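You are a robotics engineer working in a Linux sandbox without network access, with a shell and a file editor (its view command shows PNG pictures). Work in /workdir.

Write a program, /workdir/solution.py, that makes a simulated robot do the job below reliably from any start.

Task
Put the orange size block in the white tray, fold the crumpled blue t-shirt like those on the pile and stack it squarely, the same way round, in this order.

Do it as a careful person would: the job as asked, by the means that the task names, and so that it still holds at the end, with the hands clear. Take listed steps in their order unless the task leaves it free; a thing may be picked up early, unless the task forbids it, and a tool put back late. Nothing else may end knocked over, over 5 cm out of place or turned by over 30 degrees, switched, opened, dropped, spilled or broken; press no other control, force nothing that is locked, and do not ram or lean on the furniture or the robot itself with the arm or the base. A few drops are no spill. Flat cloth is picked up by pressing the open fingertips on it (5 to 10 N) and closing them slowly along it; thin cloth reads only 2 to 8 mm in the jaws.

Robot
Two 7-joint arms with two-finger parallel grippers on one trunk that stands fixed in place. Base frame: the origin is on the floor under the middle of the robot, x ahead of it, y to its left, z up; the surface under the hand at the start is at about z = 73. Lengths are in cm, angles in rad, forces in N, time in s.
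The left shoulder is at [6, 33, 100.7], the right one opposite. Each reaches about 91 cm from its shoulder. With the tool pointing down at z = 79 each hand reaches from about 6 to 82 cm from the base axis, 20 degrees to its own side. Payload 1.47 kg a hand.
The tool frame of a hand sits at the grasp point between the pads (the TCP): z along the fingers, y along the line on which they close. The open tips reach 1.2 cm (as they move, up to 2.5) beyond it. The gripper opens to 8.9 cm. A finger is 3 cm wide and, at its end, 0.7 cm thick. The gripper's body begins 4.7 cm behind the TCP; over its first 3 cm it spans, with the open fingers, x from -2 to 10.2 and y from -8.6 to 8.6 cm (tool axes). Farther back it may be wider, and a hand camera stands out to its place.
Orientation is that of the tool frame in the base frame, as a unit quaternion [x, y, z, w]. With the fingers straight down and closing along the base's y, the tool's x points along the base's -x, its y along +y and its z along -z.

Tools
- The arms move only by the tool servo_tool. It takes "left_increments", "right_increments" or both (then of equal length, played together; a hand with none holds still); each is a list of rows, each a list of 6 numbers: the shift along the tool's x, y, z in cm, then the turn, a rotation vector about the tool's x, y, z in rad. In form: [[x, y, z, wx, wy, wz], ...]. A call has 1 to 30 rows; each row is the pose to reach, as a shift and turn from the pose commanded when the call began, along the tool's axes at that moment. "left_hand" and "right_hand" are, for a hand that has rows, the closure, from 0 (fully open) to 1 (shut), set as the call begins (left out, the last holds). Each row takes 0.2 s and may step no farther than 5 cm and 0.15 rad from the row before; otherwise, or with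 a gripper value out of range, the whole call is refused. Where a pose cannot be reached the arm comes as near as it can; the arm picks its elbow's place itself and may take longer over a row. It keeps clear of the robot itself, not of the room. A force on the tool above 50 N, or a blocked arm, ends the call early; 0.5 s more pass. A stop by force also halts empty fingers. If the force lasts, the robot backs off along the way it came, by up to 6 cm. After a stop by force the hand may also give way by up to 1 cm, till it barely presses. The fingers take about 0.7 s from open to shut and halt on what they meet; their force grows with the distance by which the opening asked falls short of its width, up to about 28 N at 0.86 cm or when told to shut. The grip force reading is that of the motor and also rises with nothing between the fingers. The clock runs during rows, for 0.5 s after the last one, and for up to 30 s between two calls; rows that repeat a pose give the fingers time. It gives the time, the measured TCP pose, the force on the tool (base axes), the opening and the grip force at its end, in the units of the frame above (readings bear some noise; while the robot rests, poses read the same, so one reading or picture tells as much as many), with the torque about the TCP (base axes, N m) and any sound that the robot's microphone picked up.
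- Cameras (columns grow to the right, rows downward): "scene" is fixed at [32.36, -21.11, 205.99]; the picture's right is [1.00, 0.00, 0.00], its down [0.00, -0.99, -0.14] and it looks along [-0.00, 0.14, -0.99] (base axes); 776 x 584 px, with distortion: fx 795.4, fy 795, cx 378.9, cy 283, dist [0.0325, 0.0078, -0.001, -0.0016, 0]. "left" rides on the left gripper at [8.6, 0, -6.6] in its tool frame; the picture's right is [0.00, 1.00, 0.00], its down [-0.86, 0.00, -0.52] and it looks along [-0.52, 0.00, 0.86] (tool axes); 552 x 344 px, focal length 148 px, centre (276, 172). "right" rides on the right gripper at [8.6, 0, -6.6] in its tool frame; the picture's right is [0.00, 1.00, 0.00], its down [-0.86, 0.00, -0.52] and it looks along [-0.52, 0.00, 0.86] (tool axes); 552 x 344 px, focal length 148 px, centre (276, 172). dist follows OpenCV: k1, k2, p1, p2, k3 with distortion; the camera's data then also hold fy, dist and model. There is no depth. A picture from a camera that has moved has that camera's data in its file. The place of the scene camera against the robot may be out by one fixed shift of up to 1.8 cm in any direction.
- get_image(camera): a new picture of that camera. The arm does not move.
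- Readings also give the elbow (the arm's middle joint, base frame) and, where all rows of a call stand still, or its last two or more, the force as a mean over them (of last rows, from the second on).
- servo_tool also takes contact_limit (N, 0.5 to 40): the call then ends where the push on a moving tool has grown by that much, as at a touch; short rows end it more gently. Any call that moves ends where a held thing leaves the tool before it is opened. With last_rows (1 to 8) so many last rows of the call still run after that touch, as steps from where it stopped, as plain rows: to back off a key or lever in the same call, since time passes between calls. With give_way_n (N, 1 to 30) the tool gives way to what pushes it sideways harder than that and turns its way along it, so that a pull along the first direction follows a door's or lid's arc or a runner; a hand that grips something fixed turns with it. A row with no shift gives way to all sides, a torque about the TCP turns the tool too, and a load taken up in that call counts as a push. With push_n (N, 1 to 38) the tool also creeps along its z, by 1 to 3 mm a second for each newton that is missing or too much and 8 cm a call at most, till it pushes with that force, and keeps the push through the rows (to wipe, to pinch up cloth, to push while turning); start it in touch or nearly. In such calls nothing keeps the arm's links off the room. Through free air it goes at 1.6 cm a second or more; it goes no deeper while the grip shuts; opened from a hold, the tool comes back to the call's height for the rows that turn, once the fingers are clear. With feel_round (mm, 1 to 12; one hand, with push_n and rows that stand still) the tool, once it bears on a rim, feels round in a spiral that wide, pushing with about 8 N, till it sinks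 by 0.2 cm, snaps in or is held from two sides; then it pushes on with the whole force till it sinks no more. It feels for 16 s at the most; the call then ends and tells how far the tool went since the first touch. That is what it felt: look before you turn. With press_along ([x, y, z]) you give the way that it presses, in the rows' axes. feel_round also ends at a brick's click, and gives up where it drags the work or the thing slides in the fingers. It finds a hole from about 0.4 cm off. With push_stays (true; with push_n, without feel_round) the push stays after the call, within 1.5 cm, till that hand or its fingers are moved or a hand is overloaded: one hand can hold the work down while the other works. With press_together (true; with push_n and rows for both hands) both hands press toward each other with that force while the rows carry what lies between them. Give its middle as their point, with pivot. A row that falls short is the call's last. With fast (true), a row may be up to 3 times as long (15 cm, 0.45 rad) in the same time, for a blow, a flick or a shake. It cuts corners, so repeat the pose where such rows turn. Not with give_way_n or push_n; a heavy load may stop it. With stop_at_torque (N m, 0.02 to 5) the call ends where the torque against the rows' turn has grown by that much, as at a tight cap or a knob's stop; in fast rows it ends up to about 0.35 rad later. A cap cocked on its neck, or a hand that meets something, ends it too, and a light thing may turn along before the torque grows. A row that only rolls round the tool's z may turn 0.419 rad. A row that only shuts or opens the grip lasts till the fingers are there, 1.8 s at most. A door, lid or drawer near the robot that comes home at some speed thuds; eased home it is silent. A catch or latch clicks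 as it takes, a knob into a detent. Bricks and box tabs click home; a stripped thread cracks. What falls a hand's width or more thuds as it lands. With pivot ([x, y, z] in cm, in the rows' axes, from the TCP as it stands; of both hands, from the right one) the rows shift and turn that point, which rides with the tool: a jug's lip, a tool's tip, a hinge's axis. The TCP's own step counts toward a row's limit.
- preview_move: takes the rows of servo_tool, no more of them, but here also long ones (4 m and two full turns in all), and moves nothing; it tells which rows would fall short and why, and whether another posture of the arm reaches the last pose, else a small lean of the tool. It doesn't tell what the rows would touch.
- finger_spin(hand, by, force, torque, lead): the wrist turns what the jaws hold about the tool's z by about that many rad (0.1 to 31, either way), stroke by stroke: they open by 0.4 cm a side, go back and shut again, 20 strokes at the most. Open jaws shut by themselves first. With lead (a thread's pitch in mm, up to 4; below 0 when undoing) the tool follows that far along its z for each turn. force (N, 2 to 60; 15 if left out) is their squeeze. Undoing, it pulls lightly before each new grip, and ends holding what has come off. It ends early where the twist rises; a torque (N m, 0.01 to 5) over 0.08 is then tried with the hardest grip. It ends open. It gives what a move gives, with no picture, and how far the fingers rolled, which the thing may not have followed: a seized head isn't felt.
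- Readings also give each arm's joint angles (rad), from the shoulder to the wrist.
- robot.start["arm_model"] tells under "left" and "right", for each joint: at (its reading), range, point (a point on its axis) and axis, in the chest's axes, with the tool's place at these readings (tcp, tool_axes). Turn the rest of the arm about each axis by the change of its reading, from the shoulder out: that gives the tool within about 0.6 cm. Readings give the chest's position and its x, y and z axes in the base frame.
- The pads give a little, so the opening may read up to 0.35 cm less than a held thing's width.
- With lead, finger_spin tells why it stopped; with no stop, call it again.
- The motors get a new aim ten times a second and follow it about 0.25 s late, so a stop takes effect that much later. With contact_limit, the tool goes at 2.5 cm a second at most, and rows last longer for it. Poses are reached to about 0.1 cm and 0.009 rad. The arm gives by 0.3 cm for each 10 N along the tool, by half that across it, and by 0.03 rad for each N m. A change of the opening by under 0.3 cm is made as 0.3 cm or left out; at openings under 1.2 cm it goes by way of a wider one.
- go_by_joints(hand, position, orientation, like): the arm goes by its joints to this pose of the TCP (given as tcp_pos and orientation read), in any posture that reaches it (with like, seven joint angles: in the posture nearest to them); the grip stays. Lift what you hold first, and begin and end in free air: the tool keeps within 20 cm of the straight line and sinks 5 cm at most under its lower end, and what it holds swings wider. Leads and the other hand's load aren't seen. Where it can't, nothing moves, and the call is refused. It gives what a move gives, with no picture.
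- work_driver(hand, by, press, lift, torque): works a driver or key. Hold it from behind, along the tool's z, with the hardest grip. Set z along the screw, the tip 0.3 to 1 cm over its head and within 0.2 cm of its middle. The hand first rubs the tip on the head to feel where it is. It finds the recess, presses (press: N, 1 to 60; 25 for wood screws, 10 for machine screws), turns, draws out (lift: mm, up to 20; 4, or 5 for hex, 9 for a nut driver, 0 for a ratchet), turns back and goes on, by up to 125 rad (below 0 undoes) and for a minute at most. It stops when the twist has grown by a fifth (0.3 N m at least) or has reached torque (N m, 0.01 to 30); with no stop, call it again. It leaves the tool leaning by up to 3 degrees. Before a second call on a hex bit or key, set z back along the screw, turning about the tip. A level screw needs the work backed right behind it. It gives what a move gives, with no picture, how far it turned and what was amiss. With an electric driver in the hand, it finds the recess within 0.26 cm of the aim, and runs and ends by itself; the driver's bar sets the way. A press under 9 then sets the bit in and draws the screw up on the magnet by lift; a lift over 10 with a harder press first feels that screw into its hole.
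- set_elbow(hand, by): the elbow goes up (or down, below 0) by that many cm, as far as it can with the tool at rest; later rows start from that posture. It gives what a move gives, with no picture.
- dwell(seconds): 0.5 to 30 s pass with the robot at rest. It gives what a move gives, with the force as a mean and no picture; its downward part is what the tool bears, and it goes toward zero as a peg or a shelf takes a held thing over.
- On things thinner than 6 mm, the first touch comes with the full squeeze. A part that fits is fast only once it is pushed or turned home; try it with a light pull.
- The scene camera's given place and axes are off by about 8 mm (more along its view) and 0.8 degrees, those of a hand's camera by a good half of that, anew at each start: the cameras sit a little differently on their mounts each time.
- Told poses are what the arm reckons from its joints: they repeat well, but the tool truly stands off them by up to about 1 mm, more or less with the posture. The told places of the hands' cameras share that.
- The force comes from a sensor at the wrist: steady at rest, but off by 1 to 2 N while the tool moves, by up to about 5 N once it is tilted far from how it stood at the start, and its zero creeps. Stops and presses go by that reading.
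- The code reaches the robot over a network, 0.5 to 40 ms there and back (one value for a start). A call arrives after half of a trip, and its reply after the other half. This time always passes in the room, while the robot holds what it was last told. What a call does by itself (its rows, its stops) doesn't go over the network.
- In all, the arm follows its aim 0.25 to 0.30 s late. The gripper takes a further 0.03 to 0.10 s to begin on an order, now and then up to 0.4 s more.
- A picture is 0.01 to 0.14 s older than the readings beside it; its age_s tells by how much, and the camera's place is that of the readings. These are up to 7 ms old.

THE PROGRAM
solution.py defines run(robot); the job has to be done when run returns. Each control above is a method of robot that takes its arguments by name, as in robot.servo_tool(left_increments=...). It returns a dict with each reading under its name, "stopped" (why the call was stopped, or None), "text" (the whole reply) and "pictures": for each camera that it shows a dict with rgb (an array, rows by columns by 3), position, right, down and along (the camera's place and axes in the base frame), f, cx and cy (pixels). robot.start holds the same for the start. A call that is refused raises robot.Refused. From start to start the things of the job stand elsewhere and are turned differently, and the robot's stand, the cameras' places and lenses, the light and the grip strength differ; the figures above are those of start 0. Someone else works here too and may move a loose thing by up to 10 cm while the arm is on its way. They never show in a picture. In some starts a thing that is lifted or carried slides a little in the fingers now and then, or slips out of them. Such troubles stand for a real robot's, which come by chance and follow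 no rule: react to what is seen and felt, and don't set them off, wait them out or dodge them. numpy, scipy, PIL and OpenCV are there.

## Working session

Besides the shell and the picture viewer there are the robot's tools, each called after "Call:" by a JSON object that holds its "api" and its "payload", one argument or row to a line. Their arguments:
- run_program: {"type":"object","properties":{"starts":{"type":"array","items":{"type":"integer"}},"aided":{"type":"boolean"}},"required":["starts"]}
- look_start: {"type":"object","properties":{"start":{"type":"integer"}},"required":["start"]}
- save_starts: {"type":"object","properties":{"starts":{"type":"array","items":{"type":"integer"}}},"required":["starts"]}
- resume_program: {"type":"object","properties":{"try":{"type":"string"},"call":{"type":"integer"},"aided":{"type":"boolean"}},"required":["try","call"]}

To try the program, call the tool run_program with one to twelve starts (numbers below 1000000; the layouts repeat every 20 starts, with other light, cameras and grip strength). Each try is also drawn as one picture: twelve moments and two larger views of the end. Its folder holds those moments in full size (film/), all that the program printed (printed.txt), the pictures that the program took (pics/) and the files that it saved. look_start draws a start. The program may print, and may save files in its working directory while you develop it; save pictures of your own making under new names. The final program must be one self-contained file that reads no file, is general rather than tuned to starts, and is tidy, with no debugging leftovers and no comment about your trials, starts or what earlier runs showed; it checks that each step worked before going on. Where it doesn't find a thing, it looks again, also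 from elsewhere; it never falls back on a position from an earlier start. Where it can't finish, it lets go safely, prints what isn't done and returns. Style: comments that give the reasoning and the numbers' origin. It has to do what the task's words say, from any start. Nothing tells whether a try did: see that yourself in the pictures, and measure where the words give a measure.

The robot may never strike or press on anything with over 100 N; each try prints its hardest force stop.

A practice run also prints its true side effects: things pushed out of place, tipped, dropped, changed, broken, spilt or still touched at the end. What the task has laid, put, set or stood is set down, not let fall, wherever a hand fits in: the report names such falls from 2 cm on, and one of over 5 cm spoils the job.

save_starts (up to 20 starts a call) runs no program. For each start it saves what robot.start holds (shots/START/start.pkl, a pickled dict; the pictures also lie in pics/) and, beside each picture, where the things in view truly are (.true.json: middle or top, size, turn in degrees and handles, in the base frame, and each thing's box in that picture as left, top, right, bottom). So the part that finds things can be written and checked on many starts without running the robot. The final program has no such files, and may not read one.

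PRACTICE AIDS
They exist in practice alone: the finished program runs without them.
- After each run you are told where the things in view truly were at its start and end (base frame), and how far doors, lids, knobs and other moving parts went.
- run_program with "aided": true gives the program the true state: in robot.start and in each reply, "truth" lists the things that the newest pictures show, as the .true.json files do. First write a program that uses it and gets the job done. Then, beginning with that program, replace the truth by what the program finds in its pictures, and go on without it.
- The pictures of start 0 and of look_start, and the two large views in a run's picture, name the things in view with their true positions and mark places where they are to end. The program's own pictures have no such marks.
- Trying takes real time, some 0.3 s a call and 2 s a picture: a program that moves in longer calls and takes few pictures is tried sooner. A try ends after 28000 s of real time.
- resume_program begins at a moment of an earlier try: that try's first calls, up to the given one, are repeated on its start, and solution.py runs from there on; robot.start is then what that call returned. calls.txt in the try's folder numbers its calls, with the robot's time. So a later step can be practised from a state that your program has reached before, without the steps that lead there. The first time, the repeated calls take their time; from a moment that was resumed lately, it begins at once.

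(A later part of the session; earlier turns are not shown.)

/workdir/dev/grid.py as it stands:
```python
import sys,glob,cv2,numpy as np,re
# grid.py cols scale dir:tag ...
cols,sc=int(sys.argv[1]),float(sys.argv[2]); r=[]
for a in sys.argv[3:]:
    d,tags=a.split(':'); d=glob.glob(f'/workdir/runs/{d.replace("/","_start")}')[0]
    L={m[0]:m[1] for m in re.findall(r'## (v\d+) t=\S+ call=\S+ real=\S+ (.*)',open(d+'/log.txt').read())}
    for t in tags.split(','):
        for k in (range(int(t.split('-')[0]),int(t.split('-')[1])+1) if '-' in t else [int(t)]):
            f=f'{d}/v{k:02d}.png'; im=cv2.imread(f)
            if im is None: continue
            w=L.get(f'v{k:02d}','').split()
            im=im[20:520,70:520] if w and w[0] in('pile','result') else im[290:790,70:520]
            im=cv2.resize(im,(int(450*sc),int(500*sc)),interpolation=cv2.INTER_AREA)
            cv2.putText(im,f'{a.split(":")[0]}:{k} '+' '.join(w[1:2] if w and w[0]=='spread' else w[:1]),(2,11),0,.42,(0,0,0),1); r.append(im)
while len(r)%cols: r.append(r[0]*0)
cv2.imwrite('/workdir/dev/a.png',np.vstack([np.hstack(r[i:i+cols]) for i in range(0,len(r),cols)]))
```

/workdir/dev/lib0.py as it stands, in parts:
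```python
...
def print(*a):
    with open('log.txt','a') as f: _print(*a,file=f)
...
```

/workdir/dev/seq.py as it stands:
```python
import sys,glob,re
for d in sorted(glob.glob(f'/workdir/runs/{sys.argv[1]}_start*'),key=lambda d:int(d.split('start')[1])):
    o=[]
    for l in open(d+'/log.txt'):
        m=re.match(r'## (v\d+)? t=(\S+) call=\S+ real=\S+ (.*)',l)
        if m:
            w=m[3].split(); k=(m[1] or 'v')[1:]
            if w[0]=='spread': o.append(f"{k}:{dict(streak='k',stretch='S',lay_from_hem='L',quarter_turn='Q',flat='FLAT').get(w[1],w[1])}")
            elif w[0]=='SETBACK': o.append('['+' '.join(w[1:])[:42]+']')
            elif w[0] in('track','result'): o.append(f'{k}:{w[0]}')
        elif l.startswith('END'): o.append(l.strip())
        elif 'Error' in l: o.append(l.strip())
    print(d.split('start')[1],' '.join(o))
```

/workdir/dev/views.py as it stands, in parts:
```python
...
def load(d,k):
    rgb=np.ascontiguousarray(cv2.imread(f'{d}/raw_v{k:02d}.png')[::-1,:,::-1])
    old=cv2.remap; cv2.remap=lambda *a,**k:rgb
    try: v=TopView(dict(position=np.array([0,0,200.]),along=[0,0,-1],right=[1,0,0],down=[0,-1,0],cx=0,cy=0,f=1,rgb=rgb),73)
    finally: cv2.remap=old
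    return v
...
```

Call:
{"api": "run_program", "payload": {
  "starts": [11,15,16,17,18,19,22,23,25,29,30,34],
  "aided": true
}}

```text
start 11: the program ran to its end; ended at 412 s after 177 calls; force stops 1, the hardest at 50 N; side effects: none; picture: runs/035_start11/film.png
truly, at the start (base frame, cm): orange size block middle [35.4, 8.9, 78.6], turned -89.0 degrees; team tee tray top [60.3, 10.2, 73.4], turned -90.0 degrees; blue t-shirt middle [48.0, -34.2, 76.2], its own corners (two of the hem, then the upper outer ends) [[47.1, -38.5, 73.1], [45.2, -33.6, 73.2], [46.8, -22.9, 73.1], [53.5, -38.0, 73.1]], the middle of its top edge [48.3, -30.7, 77.3], 20% lying open; folded blue t-shirt middle [40.0, 9.2, 76.1], turned -92.0 degrees; folded blue t-shirt middle [39.9, 8.1, 74.0], turned -95.0 degrees; white tray middle [60.3, 10.2, 74.1], turned -90.0 degrees
truly, at the end (base frame, cm): orange size block middle [59.9, 10.0, 74.8], turned -92.0 degrees; team tee tray top [60.3, 10.2, 73.4], turned -90.0 degrees; blue t-shirt middle [45.5, -33.0, 74.8], its own corners (two of the hem, then the upper outer ends) [[37.1, -56.1, 75.2], [46.9, -36.7, 73.2], [58.1, -18.7, 73.1], [52.0, -30.7, 77.1]], the middle of its top edge [43.0, -19.8, 73.2], 37% lying open; folded blue t-shirt middle [40.0, 9.2, 76.1], turned -92.0 degrees; folded blue t-shirt middle [39.9, 8.1, 74.0], turned -95.0 degrees; white tray middle [60.3, 10.2, 74.1], turned -90.0 degrees
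Not done: the shirt is not neatly stacked: the shirt would not lie flat

start 15: the program ran to its end; ended at 412 s after 184 calls; force stops 0; side effects: none; picture: runs/035_start15/film.png
truly, at the start (base frame, cm): orange size block middle [35.8, 10.2, 78.6], turned -86.0 degrees; team tee tray top [60.3, 10.2, 73.4], turned -90.0 degrees; blue t-shirt middle [48.0, -34.2, 76.2], its own corners (two of the hem, then the upper outer ends) [[47.1, -38.5, 73.1], [45.2, -33.6, 73.2], [46.8, -22.9, 73.1], [53.5, -38.0, 73.1]], the middle of its top edge [48.3, -30.7, 77.3], 20% lying open; folded blue t-shirt middle [40.4, 10.7, 76.1], turned -89.0 degrees; folded blue t-shirt middle [40.3, 9.9, 74.0], turned -91.0 degrees; white tray middle [60.3, 10.2, 74.1], turned -90.0 degrees
truly, at the end (base frame, cm): orange size block middle [60.2, 10.1, 74.8], turned -88.0 degrees; team tee tray top [60.3, 10.2, 73.4], turned -90.0 degrees; blue t-shirt middle [60.4, -31.1, 74.4], its own corners (two of the hem, then the upper outer ends) [[46.6, -19.6, 73.6], [67.5, -8.8, 73.5], [49.9, -24.9, 73.1], [54.6, -47.5, 74.1]], the middle of its top edge [63.7, -39.3, 73.2], 40% lying open; folded blue t-shirt middle [40.4, 10.7, 76.1], turned -89.0 degrees; folded blue t-shirt middle [40.3, 9.9, 74.0], turned -91.0 degrees; white tray middle [60.3, 10.2, 74.1], turned -90.0 degrees
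Not done: the shirt is not neatly stacked: the shirt would not lie flat

start 16: the program ran to its end; ended at 512 s after 216 calls; force stops 1, the hardest at 50 N; side effects: none; picture: runs/035_start16/film.png
truly, at the start (base frame, cm): orange size block middle [35.8, 10.2, 78.6], turned -86.0 degrees; team tee tray top [60.3, 10.2, 73.4], turned -90.0 degrees; blue t-shirt middle [47.9, -31.9, 76.2], its own corners (two of the hem, then the upper outer ends) [[39.4, -33.4, 73.2], [47.1, -31.5, 73.1], [52.7, -41.7, 73.1], [42.2, -24.5, 73.1]], the middle of its top edge [56.9, -34.7, 73.2], 21% lying open; folded blue t-shirt middle [40.4, 10.7, 76.1], turned -89.0 degrees; folded blue t-shirt middle [40.3, 9.9, 74.0], turned -91.0 degrees; white tray middle [60.3, 10.2, 74.1], turned -90.0 degrees
truly, at the end (base frame, cm): orange size block middle [59.5, 10.5, 74.8], turned -92.0 degrees; team tee tray top [60.2, 10.2, 73.4], turned -90.0 degrees; blue t-shirt middle [38.2, 11.1, 78.7], its own corners (two of the hem, then the upper outer ends) [[44.1, 16.5, 78.8], [44.4, 4.9, 78.2], [44.0, 10.3, 77.4], [45.1, 14.2, 77.9]], the middle of its top edge [50.6, 11.5, 77.3], 32% lying open; folded blue t-shirt middle [40.4, 10.7, 76.1], turned -89.0 degrees; folded blue t-shirt middle [40.3, 9.9, 74.0], turned -91.0 degrees; white tray middle [60.2, 10.2, 74.1], turned -90.0 degrees
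Not done: the shirt is not neatly stacked: the shirt does not lie squarely on the pile

start 17: the program ran to its end; ended at 460 s after 178 calls; force stops 0; side effects: none; picture: runs/035_start17/film.png
truly, at the start (base frame, cm): orange size block middle [35.8, 10.2, 78.6], turned -86.0 degrees; team tee tray top [60.3, 10.2, 73.4], turned -90.0 degrees; blue t-shirt middle [48.0, -34.2, 76.2], its own corners (two of the hem, then the upper outer ends) [[47.1, -38.5, 73.1], [45.2, -33.6, 73.2], [46.8, -22.9, 73.1], [53.5, -38.0, 73.1]], the middle of its top edge [48.3, -30.7, 77.3], 20% lying open; folded blue t-shirt middle [40.4, 10.7, 76.1], turned -89.0 degrees; folded blue t-shirt middle [40.3, 9.9, 74.0], turned -91.0 degrees; white tray middle [60.3, 10.2, 74.1], turned -90.0 degrees
truly, at the end (base frame, cm): orange size block middle [59.7, 10.7, 74.8], turned -92.0 degrees; team tee tray top [60.3, 10.2, 73.4], turned -90.0 degrees; blue t-shirt middle [38.5, 10.9, 78.7], its own corners (two of the hem, then the upper outer ends) [[44.6, 15.8, 78.9], [44.3, 6.9, 78.4], [44.3, 9.3, 77.5], [43.7, 12.8, 77.5]], the middle of its top edge [51.3, 10.9, 77.4], 31% lying open; folded blue t-shirt middle [40.4, 10.7, 76.1], turned -89.0 degrees; folded blue t-shirt middle [40.3, 9.9, 74.0], turned -91.0 degrees; white tray middle [60.3, 10.2, 74.1], turned -90.0 degrees

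start 18: the program ran to its end; ended at 417 s after 169 calls; force stops 1, the hardest at 50 N; side effects: none; picture: runs/035_start18/film.png
truly, at the start (base frame, cm): orange size block middle [35.8, 10.2, 78.6], turned -86.0 degrees; team tee tray top [60.3, 10.2, 73.4], turned -90.0 degrees; blue t-shirt middle [47.5, -31.4, 76.2], its own corners (two of the hem, then the upper outer ends) [[48.5, -27.1, 73.1], [50.4, -32.0, 73.2], [48.7, -42.7, 73.1], [42.1, -27.6, 73.1]], the middle of its top edge [47.3, -34.9, 77.3], 19% lying open; folded blue t-shirt middle [40.4, 10.7, 76.1], turned -89.0 degrees; folded blue t-shirt middle [40.3, 9.9, 74.0], turned -91.0 degrees; white tray middle [60.3, 10.2, 74.1], turned -90.0 degrees
truly, at the end (base frame, cm): orange size block middle [60.0, 9.6, 74.8], turned -92.0 degrees; team tee tray top [60.3, 10.2, 73.4], turned -90.0 degrees; blue t-shirt middle [60.2, -30.7, 74.4], its own corners (two of the hem, then the upper outer ends) [[63.5, -40.5, 76.4], [43.0, -46.0, 73.2], [65.6, -46.7, 73.6], [65.7, -8.7, 74.2]], the middle of its top edge [55.5, -25.3, 74.4], 36% lying open; folded blue t-shirt middle [40.4, 10.7, 76.1], turned -89.0 degrees; folded blue t-shirt middle [40.3, 9.9, 74.0], turned -91.0 degrees; white tray middle [60.3, 10.2, 74.1], turned -90.0 degrees
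Not done: the shirt is not neatly stacked: the shirt would not lie flat

start 19: the program ran to its end; ended at 412 s after 161 calls; force stops 0; side effects: none; picture: runs/035_start19/film.png
truly, at the start (base frame, cm): orange size block middle [35.8, 10.2, 78.6], turned -86.0 degrees; team tee tray top [60.3, 10.2, 73.4], turned -90.0 degrees; blue t-shirt middle [47.7, -33.7, 76.2], its own corners (two of the hem, then the upper outer ends) [[56.2, -32.3, 73.2], [48.5, -34.2, 73.1], [42.9, -23.9, 73.1], [53.4, -41.1, 73.1]], the middle of its top edge [38.7, -31.0, 73.2], 20% lying open; folded blue t-shirt middle [40.4, 10.7, 76.1], turned -89.0 degrees; folded blue t-shirt middle [40.3, 9.9, 74.0], turned -91.0 degrees; white tray middle [60.3, 10.2, 74.1], turned -90.0 degrees
truly, at the end (base frame, cm): orange size block middle [60.0, 10.6, 74.8], turned -88.0 degrees; team tee tray top [60.3, 10.2, 73.4], turned -90.0 degrees; blue t-shirt middle [50.8, -30.9, 74.3], its own corners (two of the hem, then the upper outer ends) [[40.1, -34.7, 73.2], [37.8, -54.9, 74.0], [48.8, -28.1, 73.1], [64.3, -11.5, 73.2]], the middle of its top edge [55.3, -17.8, 74.5], 46% lying open; folded blue t-shirt middle [40.4, 10.7, 76.1], turned -89.0 degrees; folded blue t-shirt middle [40.3, 9.9, 74.0], turned -91.0 degrees; white tray middle [60.3, 10.2, 74.1], turned -90.0 degrees
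Not done: the shirt is not neatly stacked: the shirt would not lie flat

start 22: the program ran to its end; ended at 369 s after 142 calls; force stops 0; side effects: none; picture: runs/035_start22/film.png
truly, at the start (base frame, cm): orange size block middle [35.0, 6.7, 78.6], turned -81.0 degrees; team tee tray top [60.3, 10.2, 73.4], turned -90.0 degrees; blue t-shirt middle [48.0, -34.2, 76.2], its own corners (two of the hem, then the upper outer ends) [[47.1, -38.5, 73.1], [45.2, -33.6, 73.2], [46.8, -22.9, 73.1], [53.5, -38.0, 73.1]], the middle of its top edge [48.3, -30.7, 77.3], 20% lying open; folded blue t-shirt middle [39.5, 7.6, 76.1], turned -84.0 degrees; folded blue t-shirt middle [39.7, 7.2, 74.0], turned -86.0 degrees; white tray middle [60.3, 10.2, 74.1], turned -90.0 degrees
truly, at the end (base frame, cm): orange size block middle [60.2, 10.0, 74.8], turned -92.0 degrees; team tee tray top [60.3, 10.2, 73.4], turned -90.0 degrees; blue t-shirt middle [37.2, 7.7, 78.6], its own corners (two of the hem, then the upper outer ends) [[42.8, 10.9, 77.6], [41.6, 3.1, 78.0], [45.3, 9.1, 78.7], [42.7, 9.7, 77.3]], the middle of its top edge [50.2, 9.2, 77.3], 30% lying open; folded blue t-shirt middle [39.5, 7.6, 76.1], turned -84.0 degrees; folded blue t-shirt middle [39.7, 7.2, 74.0], turned -86.0 degrees; white tray middle [60.3, 10.2, 74.1], turned -90.0 degrees

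start 23: the program ran to its end; ended at 280 s after 117 calls; force stops 0; side effects: none; picture: runs/035_start23/film.png
truly, at the start (base frame, cm): orange size block middle [34.9, 8.4, 78.6], turned -90.0 degrees; team tee tray top [60.3, 10.2, 73.4], turned -90.0 degrees; blue t-shirt middle [47.7, -33.7, 76.2], its own corners (two of the hem, then the upper outer ends) [[56.2, -32.2, 73.2], [48.5, -34.1, 73.1], [42.9, -23.9, 73.1], [53.4, -41.1, 73.1]], the middle of its top edge [38.7, -31.0, 73.2], 20% lying open; folded blue t-shirt middle [39.5, 8.6, 76.1], turned -93.0 degrees; folded blue t-shirt middle [39.3, 7.5, 74.0], turned -95.0 degrees; white tray middle [60.3, 10.2, 74.1], turned -90.0 degrees; green shorts middle [81.9, -21.3, 76.5], its own corners (two of the hem, then the upper outer ends) [[77.1, -20.0, 73.1], [77.7, -31.8, 73.1], [88.7, -32.9, 73.5], [90.9, -18.1, 73.2]], the middle of its top edge [84.1, -28.7, 73.1], 17% lying open
truly, at the end (base frame, cm): orange size block middle [59.0, 11.5, 74.8], turned -88.0 degrees; team tee tray top [60.3, 10.2, 73.4], turned -90.0 degrees; blue t-shirt middle [37.5, 7.6, 78.7], its own corners (two of the hem, then the upper outer ends) [[46.4, 11.1, 78.3], [43.0, 3.5, 78.0], [42.9, 5.6, 79.1], [39.8, 8.1, 78.5]], the middle of its top edge [48.5, 7.7, 77.3], 28% lying open; folded blue t-shirt middle [39.5, 8.6, 76.1], turned -93.0 degrees; folded blue t-shirt middle [39.3, 7.5, 74.0], turned -95.0 degrees; white tray middle [60.3, 10.2, 74.1], turned -90.0 degrees

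start 25: the program ran to its end; ended at 454 s after 175 calls; force stops 0; side effects: none; picture: runs/035_start25/film.png
truly, at the start (base frame, cm): orange size block middle [35.5, 7.0, 78.6], turned -90.0 degrees; team tee tray top [60.3, 10.2, 73.4], turned -90.0 degrees; blue t-shirt middle [48.1, -34.2, 76.2], its own corners (two of the hem, then the upper outer ends) [[47.1, -38.5, 73.1], [45.2, -33.6, 73.2], [46.9, -22.9, 73.1], [53.5, -38.0, 73.1]], the middle of its top edge [48.3, -30.7, 77.3], 20% lying open; folded blue t-shirt middle [40.1, 7.1, 76.1], turned -93.0 degrees; folded blue t-shirt middle [39.9, 6.0, 74.0], turned -96.0 degrees; white tray middle [60.3, 10.2, 74.1], turned -90.0 degrees
truly, at the end (base frame, cm): orange size block middle [59.4, 10.7, 74.8], turned -92.0 degrees; team tee tray top [60.1, 10.2, 73.4], turned -90.0 degrees; blue t-shirt middle [48.5, -18.3, 73.9], its own corners (two of the hem, then the upper outer ends) [[25.9, -14.5, 73.2], [28.7, -27.7, 73.6], [61.4, -19.2, 73.1], [60.0, -18.3, 73.1]], the middle of its top edge [67.8, -19.3, 73.2], 53% lying open; folded blue t-shirt middle [40.1, 7.1, 76.1], turned -93.0 degrees; folded blue t-shirt middle [39.9, 6.0, 74.0], turned -96.0 degrees; white tray middle [60.1, 10.2, 74.1], turned -90.0 degrees
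Not done: the shirt is not neatly stacked: a side is not folded under

start 29: the program ran to its end; ended at 342 s after 130 calls; force stops 0; side effects: none; picture: runs/035_start29/film.png
truly, at the start (base frame, cm): orange size block middle [35.9, 9.2, 78.6], turned -85.0 degrees; team tee tray top [60.3, 10.2, 73.4], turned -90.0 degrees; blue t-shirt middle [47.7, -33.7, 76.2], its own corners (two of the hem, then the upper outer ends) [[56.2, -32.3, 73.2], [48.5, -34.2, 73.1], [42.9, -23.9, 73.1], [53.4, -41.1, 73.1]], the middle of its top edge [38.7, -31.0, 73.2], 20% lying open; folded blue t-shirt middle [40.6, 9.8, 76.1], turned -88.0 degrees; folded blue t-shirt middle [40.5, 9.0, 74.0], turned -90.0 degrees; white tray middle [60.3, 10.2, 74.1], turned -90.0 degrees
truly, at the end (base frame, cm): orange size block middle [59.4, 10.7, 74.8], turned -92.0 degrees; team tee tray top [60.1, 10.2, 73.4], turned -90.0 degrees; blue t-shirt middle [38.3, 9.5, 78.8], its own corners (two of the hem, then the upper outer ends) [[43.9, 13.4, 77.3], [42.4, 3.5, 78.8], [43.4, 9.2, 78.5], [41.1, 11.5, 79.2]], the middle of its top edge [50.6, 9.7, 77.3], 28% lying open; folded blue t-shirt middle [40.6, 9.8, 76.1], turned -88.0 degrees; folded blue t-shirt middle [40.5, 9.0, 74.0], turned -90.0 degrees; white tray middle [60.1, 10.2, 74.1], turned -90.0 degrees

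start 30: the program ran to its end; ended at 218 s after 99 calls; force stops 0; side effects: none; picture: runs/035_start30/film.png
truly, at the start (base frame, cm): orange size block middle [35.1, 8.7, 78.6], turned -84.0 degrees; team tee tray top [60.3, 10.2, 73.4], turned -90.0 degrees; blue t-shirt middle [47.5, -31.4, 76.2], its own corners (two of the hem, then the upper outer ends) [[48.5, -27.1, 73.1], [50.4, -32.0, 73.2], [48.7, -42.7, 73.1], [42.1, -27.6, 73.1]], the middle of its top edge [47.3, -34.9, 77.3], 19% lying open; folded blue t-shirt middle [39.7, 9.3, 76.1], turned -87.0 degrees; folded blue t-shirt middle [39.8, 8.6, 74.0], turned -90.0 degrees; white tray middle [60.3, 10.2, 74.1], turned -90.0 degrees
truly, at the end (base frame, cm): orange size block middle [59.9, 10.5, 74.8], turned -88.0 degrees; team tee tray top [60.3, 10.2, 73.4], turned -90.0 degrees; blue t-shirt middle [37.5, 9.0, 78.6], its own corners (two of the hem, then the upper outer ends) [[42.6, 13.9, 78.6], [43.5, 2.5, 77.9], [44.3, 8.2, 77.3], [42.8, 11.5, 77.2]], the middle of its top edge [50.3, 10.0, 77.3], 31% lying open; folded blue t-shirt middle [39.7, 9.3, 76.1], turned -87.0 degrees; folded blue t-shirt middle [39.8, 8.6, 74.0], turned -90.0 degrees; white tray middle [60.3, 10.2, 74.1], turned -90.0 degrees

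start 34: the program ran to its end; ended at 465 s after 177 calls; force stops 0; side effects: none; picture: runs/035_start34/film.png
truly, at the start (base frame, cm): orange size block middle [34.9, 6.1, 78.6], turned -86.0 degrees; team tee tray top [60.3, 10.2, 73.4], turned -90.0 degrees; blue t-shirt middle [48.0, -34.2, 76.2], its own corners (two of the hem, then the upper outer ends) [[47.1, -38.5, 73.1], [45.2, -33.6, 73.2], [46.8, -22.9, 73.1], [53.5, -38.0, 73.1]], the middle of its top edge [48.3, -30.7, 77.3], 20% lying open; folded blue t-shirt middle [39.5, 6.6, 76.1], turned -88.0 degrees; folded blue t-shirt middle [39.4, 5.8, 74.0], turned -91.0 degrees; white tray middle [60.3, 10.2, 74.1], turned -90.0 degrees; notepad middle [42.3, -72.8, 77.1], turned -95.0 degrees; folded green shorts middle [42.5, -77.4, 75.4], turned -89.0 degrees
truly, at the end (base frame, cm): orange size block middle [60.6, 9.7, 74.8], turned -88.0 degrees; team tee tray top [60.3, 10.2, 73.4], turned -90.0 degrees; blue t-shirt middle [38.0, 7.9, 78.2], its own corners (two of the hem, then the upper outer ends) [[40.9, 17.0, 73.2], [43.6, 1.3, 78.1], [44.1, 6.2, 77.9], [43.6, 16.0, 77.1]], the middle of its top edge [50.9, 5.9, 77.4], 34% lying open; folded blue t-shirt middle [39.5, 6.6, 76.1], turned -88.0 degrees; folded blue t-shirt middle [39.4, 5.8, 74.0], turned -91.0 degrees; white tray middle [60.3, 10.2, 74.1], turned -90.0 degrees
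```

```bash
cd /workdir; python3 dev/seq.py 035; for s in 16 17 22 23 25 29 30 34 11 15 18 19; do echo "== $s"; grep -E "^## .*(edge|result)" runs/035_start$s/log.txt | sed -E 's/t=[0-9]+ call=[0-9]+ real=[0-9]+//' | cut -c1-150; done; python3 dev/grid.py 9 0.44 035/11:1-22 035/15:1-23 2>/dev/null
```

```text
11 01:k 02:k 03:S 04:S 05:L 06:FLAT 07:track 08:track 10:track 11:result [the shirt does not lie squarely on the pil] 12:k 13:S [stopped in row 15 (right hand): the force ] 14:k 15:S 16:S 17:S 18:k 19:S [the shirt would not lie flat] END t=412 real=4620
15 01:k 02:k 03:S 04:S 05:L 06:FLAT 07:track 08:track 10:track 11:result [the shirt does not lie squarely on the pil] 12:k 13:k 14:S [the right hand holds no cloth] 15:k 16:k 17:k 18:S 19:S [the shirt would not lie flat] END t=412 real=4680
16 01:k 02:S 03:S 04:L 05:FLAT 06:track 07:track 09:track 10:result [the shirt does not lie squarely on the pil] 11:k [stopped in row 12 (right hand): the held t] 12:k 13:k 14:k 15:S 16:S 17:S 18:L 19:FLAT 20:track 21:track 23:track 24:result [the shirt does not lie squarely on the pil] END t=512 real=5133
17 01:k 02:k 03:S 04:L 05:k 06:S 07:L 08:S 09:Q 10:L 11:S 12:S 13:S 14:L 15:FLAT 16:track 17:track 19:track 20:result END t=460 real=5141
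18 01:k 02:k 03:S 04:S 05:k 06:S 07:L 08:k 09:S 10:S 11:k 12:S 13:L 14:S 15:S 16:S 17:k [the shirt would not lie flat] END t=417 real=4745
19 01:k 02:k 03:S 04:S 05:k 06:S 07:S 08:k 09:S 10:L 11:S 12:S 13:S 14:L 15:k 16:S [the shirt would not lie flat] END t=412 real=4415
22 01:k 02:k 03:S 04:S 05:L 06:S 07:Q 08:L 09:S 10:L 11:FLAT 12:track 13:track 15:track 16:result END t=369 real=4309
23 01:k 02:S 03:S 04:L 05:S 06:Q 07:L 08:FLAT 09:track 10:track 12:track 13:result END t=280 real=2987
25 01:k 02:k 03:S 04:L 05:S 06:L 07:S 08:Q 09:L 10:k 11:S 12:L 13:S 14:S 15:L 16:FLAT 17:track 18:track 20:track [a side is not folded under] END t=454 real=4779
29 01:k 02:S 03:S 04:L 05:S 06:Q 07:L 08:S 09:L 10:FLAT 11:track 12:track 14:track 15:result END t=342 real=3689
30 01:k 02:k 03:S 04:S 05:L 06:FLAT 07:track 08:track 10:track 11:result END t=218 real=2329
34 01:k 02:k 03:S 04:S 05:L 06:k 07:k 08:S 09:L 10:S 11:Q 12:L 13:S 14:L 15:FLAT 16:track 17:track 19:track 20:result END t=465 real=4978
== 16
##   edge -1 [7.7, 8.1, 8.2, 8.3, 8.2, 8.2, 8.1, 7.8, 7.7, 7.7, 7.8, 7.8]
##   edge -1 [8.4, 8.8, 8.8, 8.7, 8.9, 8.6, 8.5, 8.2, 8.1, 8.1, 8.0, 8.0]
##   edge 1 [8.8, 8.6, 8.5, 8.3, 8.3, 8.2, 8.3, 8.3, 8.4, 8.4, 8.5, 8.4]
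## v10  result -0.24 24.12 -12.40 10.46 [11.0, -0.2]
##   edge -1 [8.9, 9.3, 9.5, 9.4, 9.3, 9.2, 8.9, 8.8, 8.7, 8.4, 8.0, 7.7]
##   edge -1 [11.0, 11.0, 11.1, 10.9, 10.7, 10.5, 10.4, 10.1, 9.8, 9.4, 9.1, 8.7]
##   edge 1 [8.7, 8.6, 9.0, 8.8, 8.9, 8.8, 8.8, 8.9, 8.8, 8.8, 8.7, 8.5]
## v24  result 0.51 24.56 -11.72 10.42 [11.7, -0.0]
== 17
##   edge -1 [7.6, 8.0, 7.9, 7.8, 7.5, 7.3, 7.2, 7.1, 6.7, 6.6, 6.3, 6.1]
##   edge -1 [8.7, 9.2, 9.1, 8.9, 8.8, 8.9, 8.8, 8.7, 8.6, 8.5, 8.1, 7.8]
##   edge 1 [10.1, 10.1, 8.5, 8.4, 8.5, 8.6, 8.5, 8.5, 8.3, 8.3, 8.1, 8.0]
## v20  result 0.67 24.02 -10.06 10.47 [11.4, -0.4]
== 22
##   edge -1 [7.5, 7.6, 7.4, 7.0, 6.5, 6.4, 6.4, 6.5, 6.4, 6.0, 5.9, 5.8]
##   edge -1 [8.7, 8.6, 8.5, 8.6, 8.4, 8.4, 8.3, 8.2, 8.1, 7.9, 7.8, 7.9]
##   edge 1 [9.0, 8.9, 9.0, 8.8, 8.7, 8.7, 8.6, 8.6, 8.5, 8.3, 8.3, 8.3]
## v16  result 0.51 24.86 -9.82 9.47 [11.0, -0.6]
== 23
##   edge -1 [8.2, 8.4, 8.4, 8.1, 8.1, 8.1, 7.8, 8.0, 7.9, 7.8, 7.7, 7.7]
##   edge -1 [8.9, 9.2, 9.2, 9.2, 9.1, 9.1, 9.1, 9.1, 9.1, 9.1, 9.0, 9.0]
##   edge 1 [9.3, 9.1, 9.3, 9.4, 9.4, 9.4, 9.4, 9.2, 9.2, 9.0, 9.0, 8.7]
## v13  result 1.09 23.87 -9.38 11.55 [12.1, 0.2]
== 25
##   edge -1 [8.6, 9.0, 9.0, 8.7, 8.6, 8.5, 8.5, 8.4, 8.3, 8.0, 8.2, 7.9]
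##   edge -1 [9.9, 10.3, 10.5, 10.4, 10.3, 10.3, 10.2, 9.9, 9.9, 9.6, 9.5, 9.4]
##   edge 1 [8.9, 8.8, 8.7, 8.6, 8.7, 8.7, 8.8, 8.9, 8.9, 9.3, 9.8, 11.3]
== 29
##   edge -1 [7.3, 7.5, 7.3, 7.1, 7.0, 6.9, 6.6, 6.5, 6.2, 6.1, 6.0, 5.8]
##   edge -1 [8.5, 8.5, 8.4, 8.1, 8.0, 8.0, 7.9, 7.8, 7.5, 7.4, 7.3, 7.0]
##   edge 1 [9.6, 9.3, 9.3, 9.2, 9.3, 9.3, 9.4, 9.5, 9.5, 9.4, 9.5, 9.5]
## v15  result 0.58 23.81 -9.51 10.27 [11.3, -0.3]
== 30
##   edge -1 [7.9, 8.3, 8.1, 7.8, 7.7, 7.6, 7.6, 7.3, 7.2, 7.2, 6.9, 6.8]
##   edge -1 [9.3, 9.5, 9.5, 9.4, 9.1, 9.1, 9.0, 9.0, 8.9, 8.9, 8.8, 8.8]
##   edge 1 [10.7, 9.7, 8.5, 8.6, 8.6, 8.7, 8.7, 8.6, 8.6, 8.7, 8.7, 8.5]
## v11  result -0.09 24.72 -10.01 10.85 [11.0, -0.3]
== 34
##   edge -1 [8.2, 8.4, 8.1, 8.2, 7.9, 7.8, 7.7, 7.4, 7.3, 7.0, 6.9, 6.6]
##   edge -1 [9.0, 9.2, 9.1, 9.2, 9.2, 9.1, 9.0, 9.0, 8.9, 8.6, 8.5, 8.1]
##   edge 1 [8.7, 8.3, 8.4, 8.5, 8.6, 8.6, 8.5, 8.5, 8.4, 8.5, 8.5, 8.4]
## v20  result 0.07 23.43 -11.31 9.76 [10.9, 0.0]
== 11
##   edge -1 [9.0, 9.3, 9.2, 9.0, 9.0, 8.9, 8.9, 8.9, 9.1, 9.1, 9.1, 8.8]
##   edge -1 [9.6, 10.1, 10.1, 9.8, 9.8, 9.8, 9.8, 10.0, 10.0, 10.0, 9.9, 9.7]
##   edge 1 [8.9, 8.9, 8.9, 8.9, 9.0, 9.2, 9.2, 9.3, 9.0, 9.1, 9.1, 8.7]
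## v11  result 0.64 23.82 -11.01 10.52 [11.8, -0.2]
== 15
##   edge -1 [8.8, 8.8, 8.8, 8.7, 8.5, 8.1, 7.8, 7.5, 7.4, 7.2, 7.3, 7.2]
##   edge -1 [9.0, 9.2, 9.4, 9.3, 9.2, 9.1, 8.9, 8.6, 8.5, 8.1, 8.0, 7.6]
##   edge 1 [9.3, 8.9, 8.9, 8.9, 9.1, 9.2, 9.3, 9.2, 9.3, 9.3, 9.3, 9.2]
## v11  result 0.58 24.18 -10.00 11.55 [11.7, -0.3]
== 18
== 19
```

View /workdir/dev/a.png

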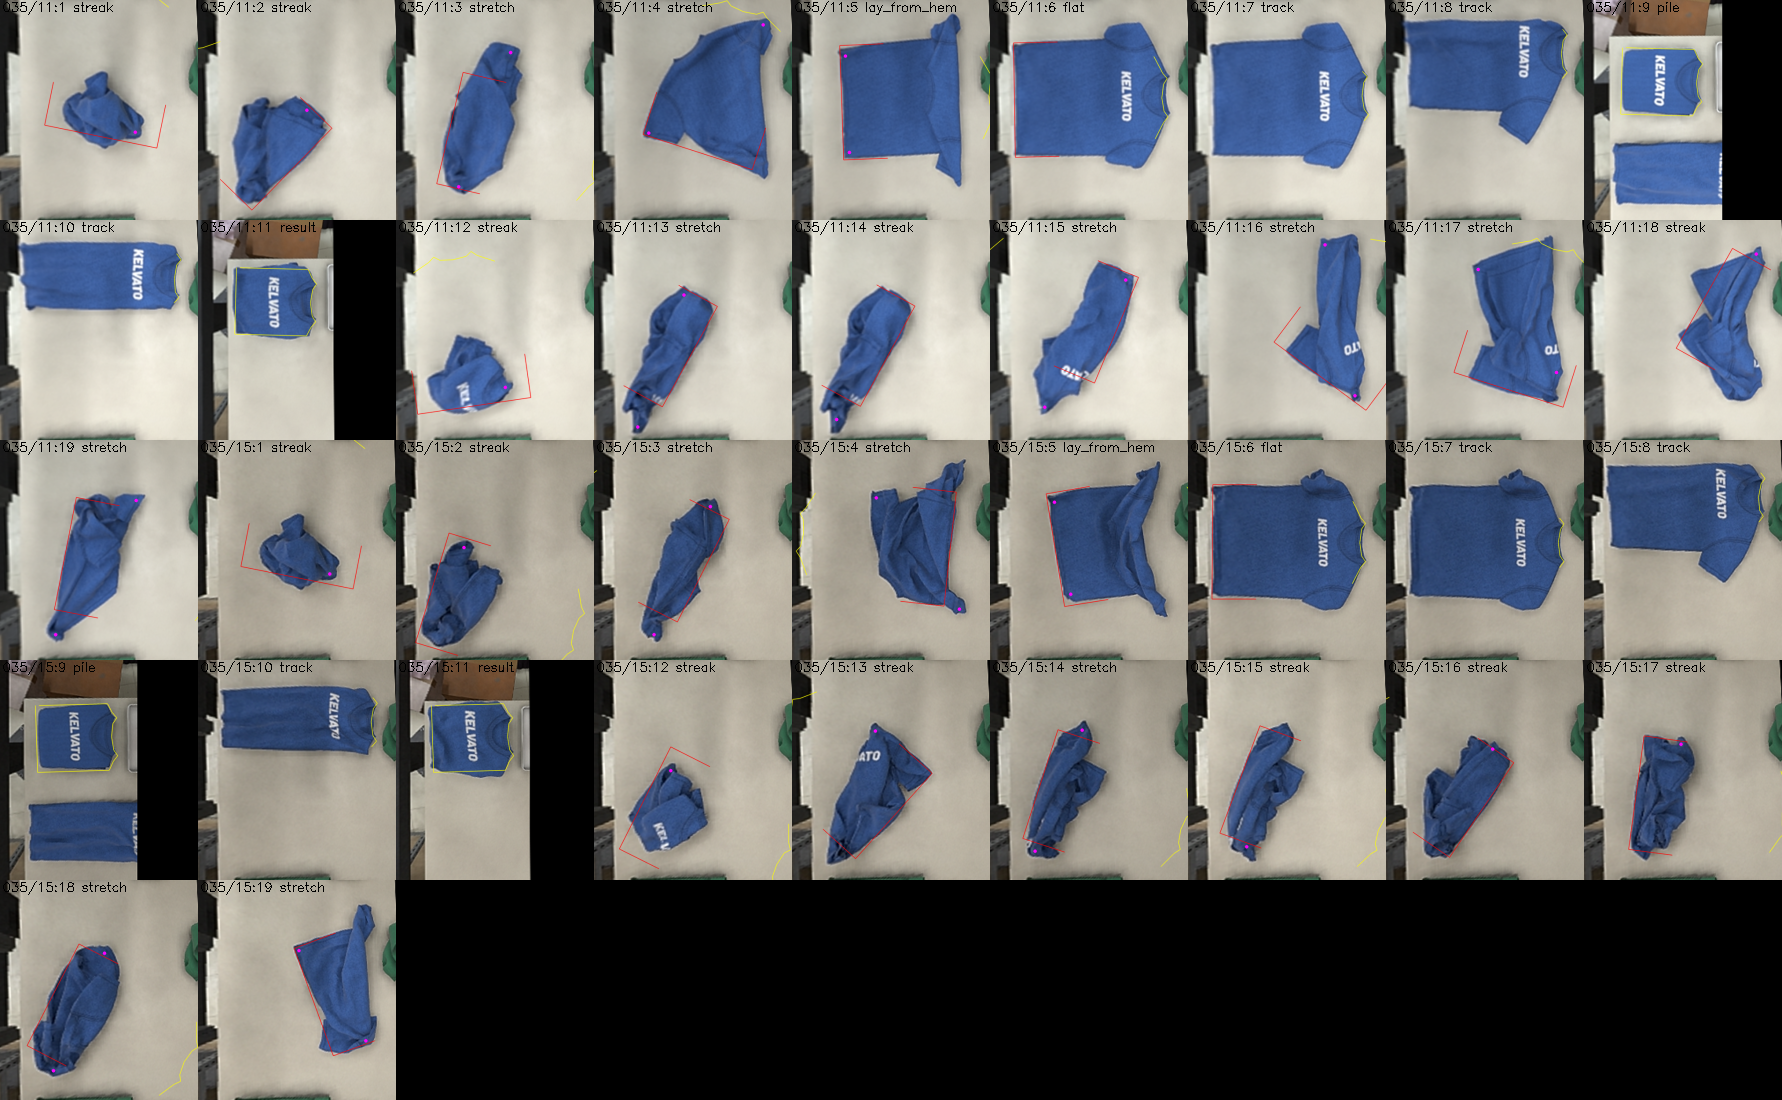

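```bash
cd /workdir; ls runs/035_start30/pics | tail -8; ls runs/035_start30/film; f=$(ls runs/035_start30/pics/*.true.json | tail -1); cat $f | head -c 1500; python3 dev/zoom.py 4 1.05 035/11:11 035/15:11 035/16:10,24 035/17:20 035/22:16 035/23:13 035/29:15 035/30:11 035/34:20 035/25:20 035/34:19
```

```text
106_right.json
106_right.png
109_right.json
109_right.png
124_right.json
124_right.png
125_right.json
125_right.png
00_0s.png
01_16s.png
02_30s.png
03_53s.png
04_73s.png
05_89s.png
06_102s.png
07_120s.png
08_141s.png
09_174s.png
10_193s.png
11_218s.pngls: cannot access 'runs/035_start30/pics/*.true.json': No such file or directory
```

View /workdir/dev/a.png

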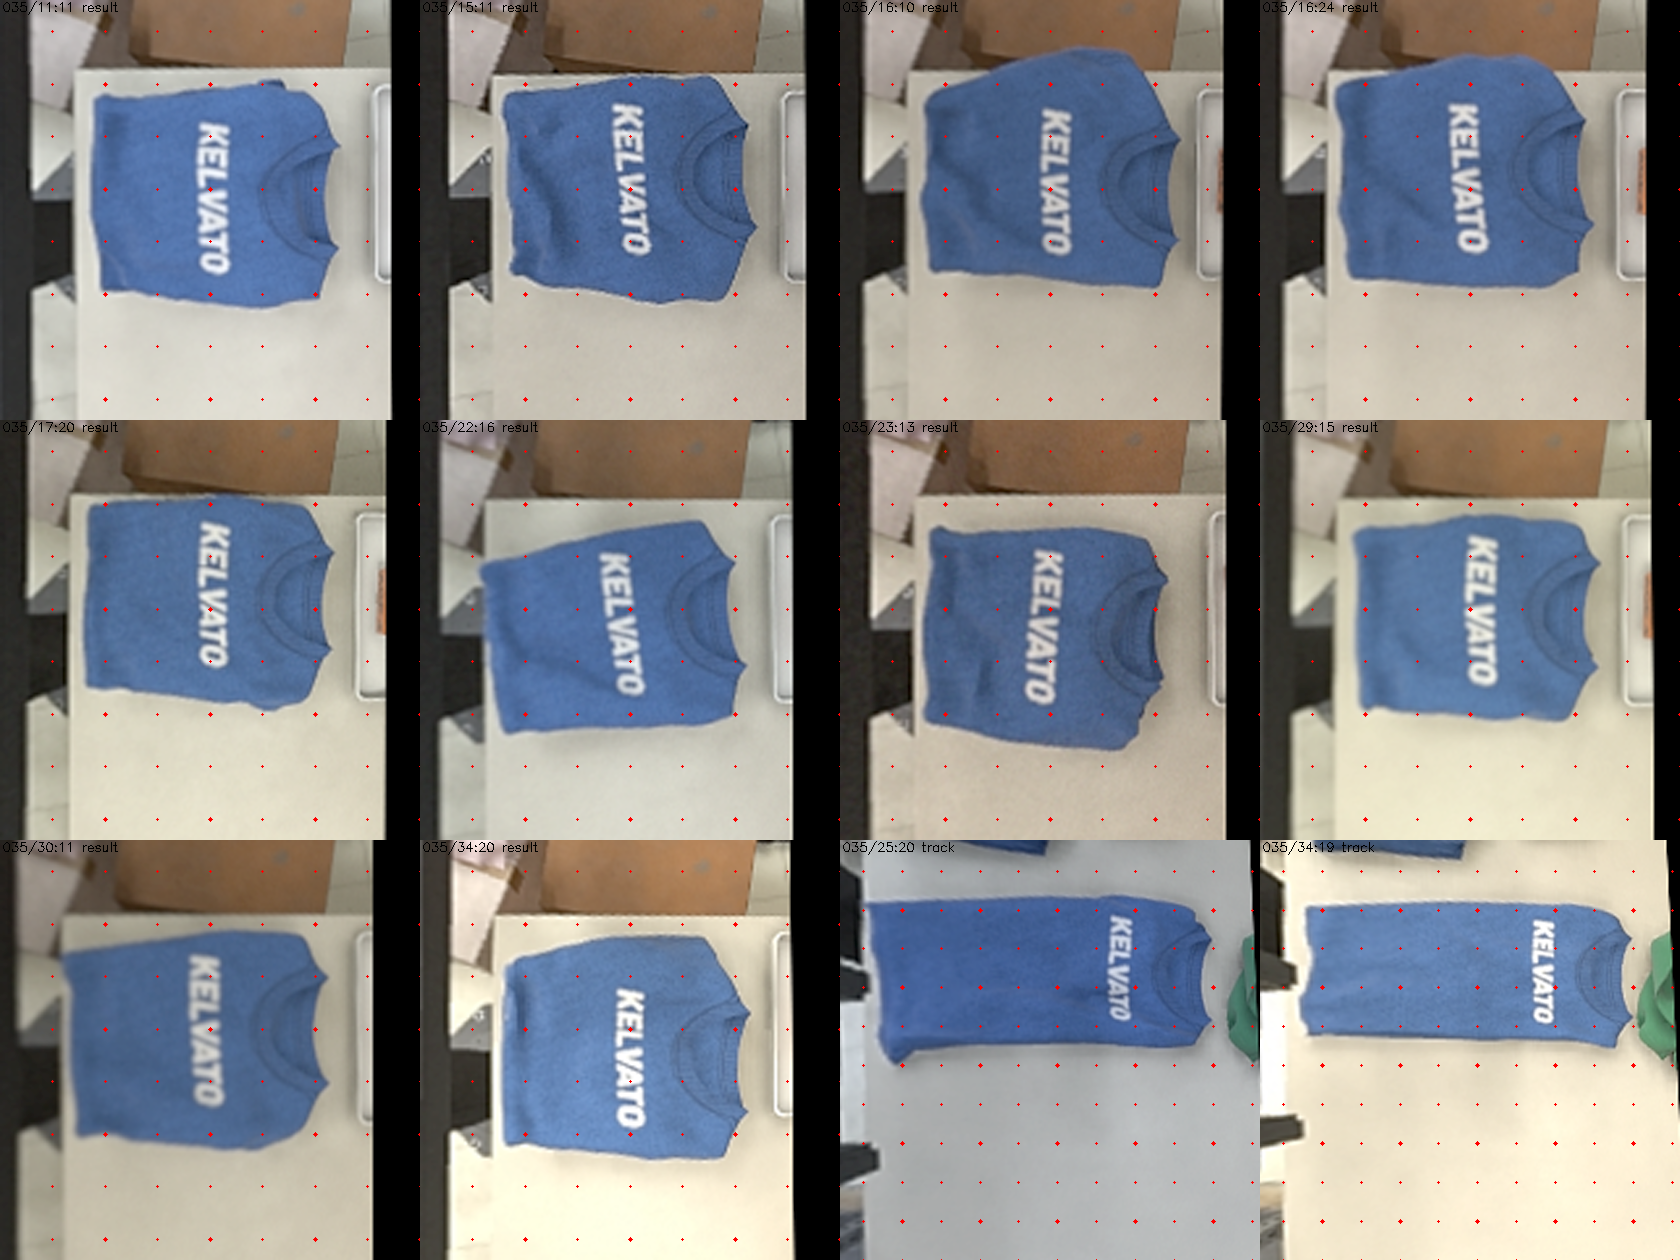

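```bash
cd /workdir; python3 -c "
import json,glob
f=sorted(glob.glob('shots/0/**/*.true.json',recursive=True))[-1]
for t in json.load(open(f)): print(t)
" 2>&1 | cut -c1-600; for s in 11 15 16 17 22 23 29 30 34; do grep -B1 "result" runs/035_start$s/log.txt | cut -c1-200; done; nproc
```

```text
time_s
things
    truth {'own_corners': [[46.3, 18.8, 77.7], [46.4, 3.0, 77.4], [45.7, 9.1, 77.7], [40.3, 11.9, 78.6]], 'neck': [49.9, 9.0, 77.3], 'lies_open': 0.29, 'top_z': 81.1}
## v11 t=225 call=95 real=2718 result 0.64 23.82 -11.01 10.52 [11.8, -0.2]
    truth {'own_corners': [[43.9, 14.7, 78.5], [44.0, 3.3, 77.6], [45.9, 9.5, 77.3], [41.8, 9.6, 78.2]], 'neck': [50.6, 11.4, 77.3], 'lies_open': 0.31, 'top_z': 81.5}
## v11 t=218 call=96 real=2590 result 0.58 24.18 -10.00 11.55 [11.7, -0.3]
    truth {'own_corners': [[43.2, 19.6, 73.6], [45.1, 5.8, 77.8], [44.2, 10.5, 77.9], [48.4, 17.5, 77.3]], 'neck': [51.6, 9.6, 77.3], 'lies_open': 0.34, 'top_z': 80.8}
## v10 t=213 call=87 real=2359 result -0.24 24.12 -12.40 10.46 [11.0, -0.2]
--
    truth {'own_corners': [[44.1, 16.5, 78.8], [44.4, 4.9, 78.2], [44.0, 10.3, 77.4], [45.1, 14.2, 77.9]], 'neck': [50.6, 11.5, 77.3], 'lies_open': 0.32, 'top_z': 81.0}
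## v24 t=505 call=212 real=5127 result 0.51 24.56 -11.72 10.42 [11.7, -0.0]
    truth {'own_corners': [[44.6, 15.8, 78.9], [44.3, 6.9, 78.4], [44.3, 9.3, 77.5], [43.7, 12.8, 77.5]], 'neck': [51.3, 10.9, 77.4], 'lies_open': 0.31, 'top_z': 81.1}
## v20 t=457 call=177 real=5139 result 0.67 24.02 -10.06 10.47 [11.4, -0.4]
    truth {'own_corners': [[42.8, 10.9, 77.6], [41.6, 3.1, 78.0], [45.3, 9.1, 78.7], [42.7, 9.7, 77.3]], 'neck': [50.2, 9.2, 77.3], 'lies_open': 0.3, 'top_z': 80.8}
## v16 t=366 call=141 real=4305 result 0.51 24.86 -9.82 9.47 [11.0, -0.6]
    truth {'own_corners': [[46.4, 11.1, 78.3], [43.0, 3.5, 78.0], [42.9, 5.6, 79.1], [39.8, 8.1, 78.5]], 'neck': [48.5, 7.7, 77.3], 'lies_open': 0.28, 'top_z': 81.1}
## v13 t=277 call=116 real=2983 result 1.09 23.87 -9.38 11.55 [12.1, 0.2]
    truth {'own_corners': [[43.9, 13.4, 77.3], [42.4, 3.5, 78.8], [43.4, 9.2, 78.5], [41.1, 11.5, 79.2]], 'neck': [50.6, 9.7, 77.3], 'lies_open': 0.28, 'top_z': 81.4}
## v15 t=339 call=129 real=3684 result 0.58 23.81 -9.51 10.27 [11.3, -0.3]
    truth {'own_corners': [[42.6, 13.9, 78.6], [43.5, 2.5, 77.9], [44.3, 8.2, 77.3], [42.8, 11.5, 77.2]], 'neck': [50.3, 10.0, 77.3], 'lies_open': 0.31, 'top_z': 80.9}
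## v11 t=216 call=98 real=2325 result -0.09 24.72 -10.01 10.85 [11.0, -0.3]
    truth {'own_corners': [[40.9, 17.0, 73.2], [43.6, 1.3, 78.1], [44.1, 6.2, 77.9], [43.6, 16.0, 77.1]], 'neck': [50.9, 5.9, 77.4], 'lies_open': 0.34, 'top_z': 81.0}
## v20 t=462 call=176 real=4975 result 0.07 23.43 -11.31 9.76 [10.9, 0.0]
2
```

View /workdir/runs/035_start34/film.png

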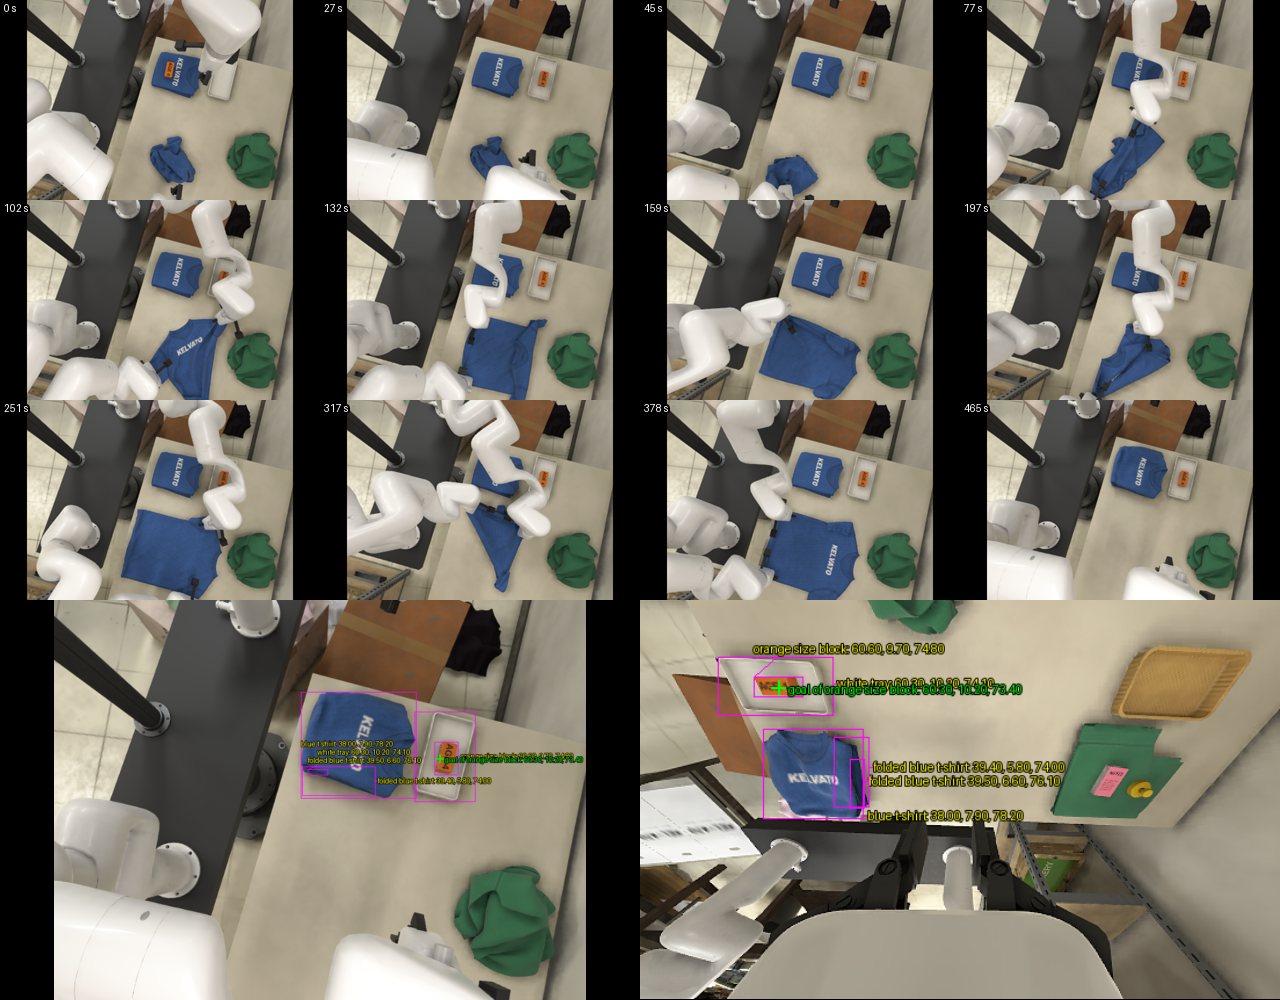

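```bash
cd /workdir; cat > dev/stk.py <<'EOF'
import sys,glob,re,ast,numpy as np
for d in sorted(sum([glob.glob(f'/workdir/runs/{a}_start*') for a in sys.argv[1:]],[])):
    L=open(d+'/log.txt').read().split('\n')
    for i,l in enumerate(L):
        if ' result ' in l and l.startswith('##'):
            j=max(k for k in range(i) if ' track ' in L[k])
            tr=lambda k:ast.literal_eval(L[k].split('truth ')[1]) if 'truth' in L[k] else None
            a,b=tr(j-1),tr(i-1)
            g=[re.findall(r'g=(\S+)',x) for x in L[j:i] if 'push_n' in x][-1]
            F=[re.findall(r'F=\[\S+ \S+ (\S+)\]',x) for x in L[j:i] if 'push_n' in x][-2]
            e=[np.array(ast.literal_eval(x[x.index('['):])) for x in L[j:j+3] if ' edge ' in x]
            r=l.split('result ')[1].split()
            py=[float(x.split()[6].strip('],')) for x in L[:i] if ' pile [' in x][-1]
            s=f"{d.split('/')[-1]:13} g={g} F={F} strip L {e[0][[1,6,11]]} R {e[1][[1,6,11]]} res {r[2]} {r[3]}"
            if a and b:
                s+=f" before {[round(c[1]-a['neck'][1],1) for c in a['own_corners']]} after {[round(c[1]-b['neck'][1],1) for c in b['own_corners']]} z {[c[2] for c in b['own_corners'][:2]]}"
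            print(s)
EOF
python3 dev/stk.py 033 035
```

```text
Traceback (most recent call last):
  File "/workdir/dev/stk.py", line 13, in <module>
    py=[float(x.split()[6].strip('],')) for x in L[:i] if ' pile [' in x][-1]
        ~~~~~^^^^^^^^^^^^^^^^^^^^^^^^^^
ValueError: could not convert string to float: '[51.6'
```

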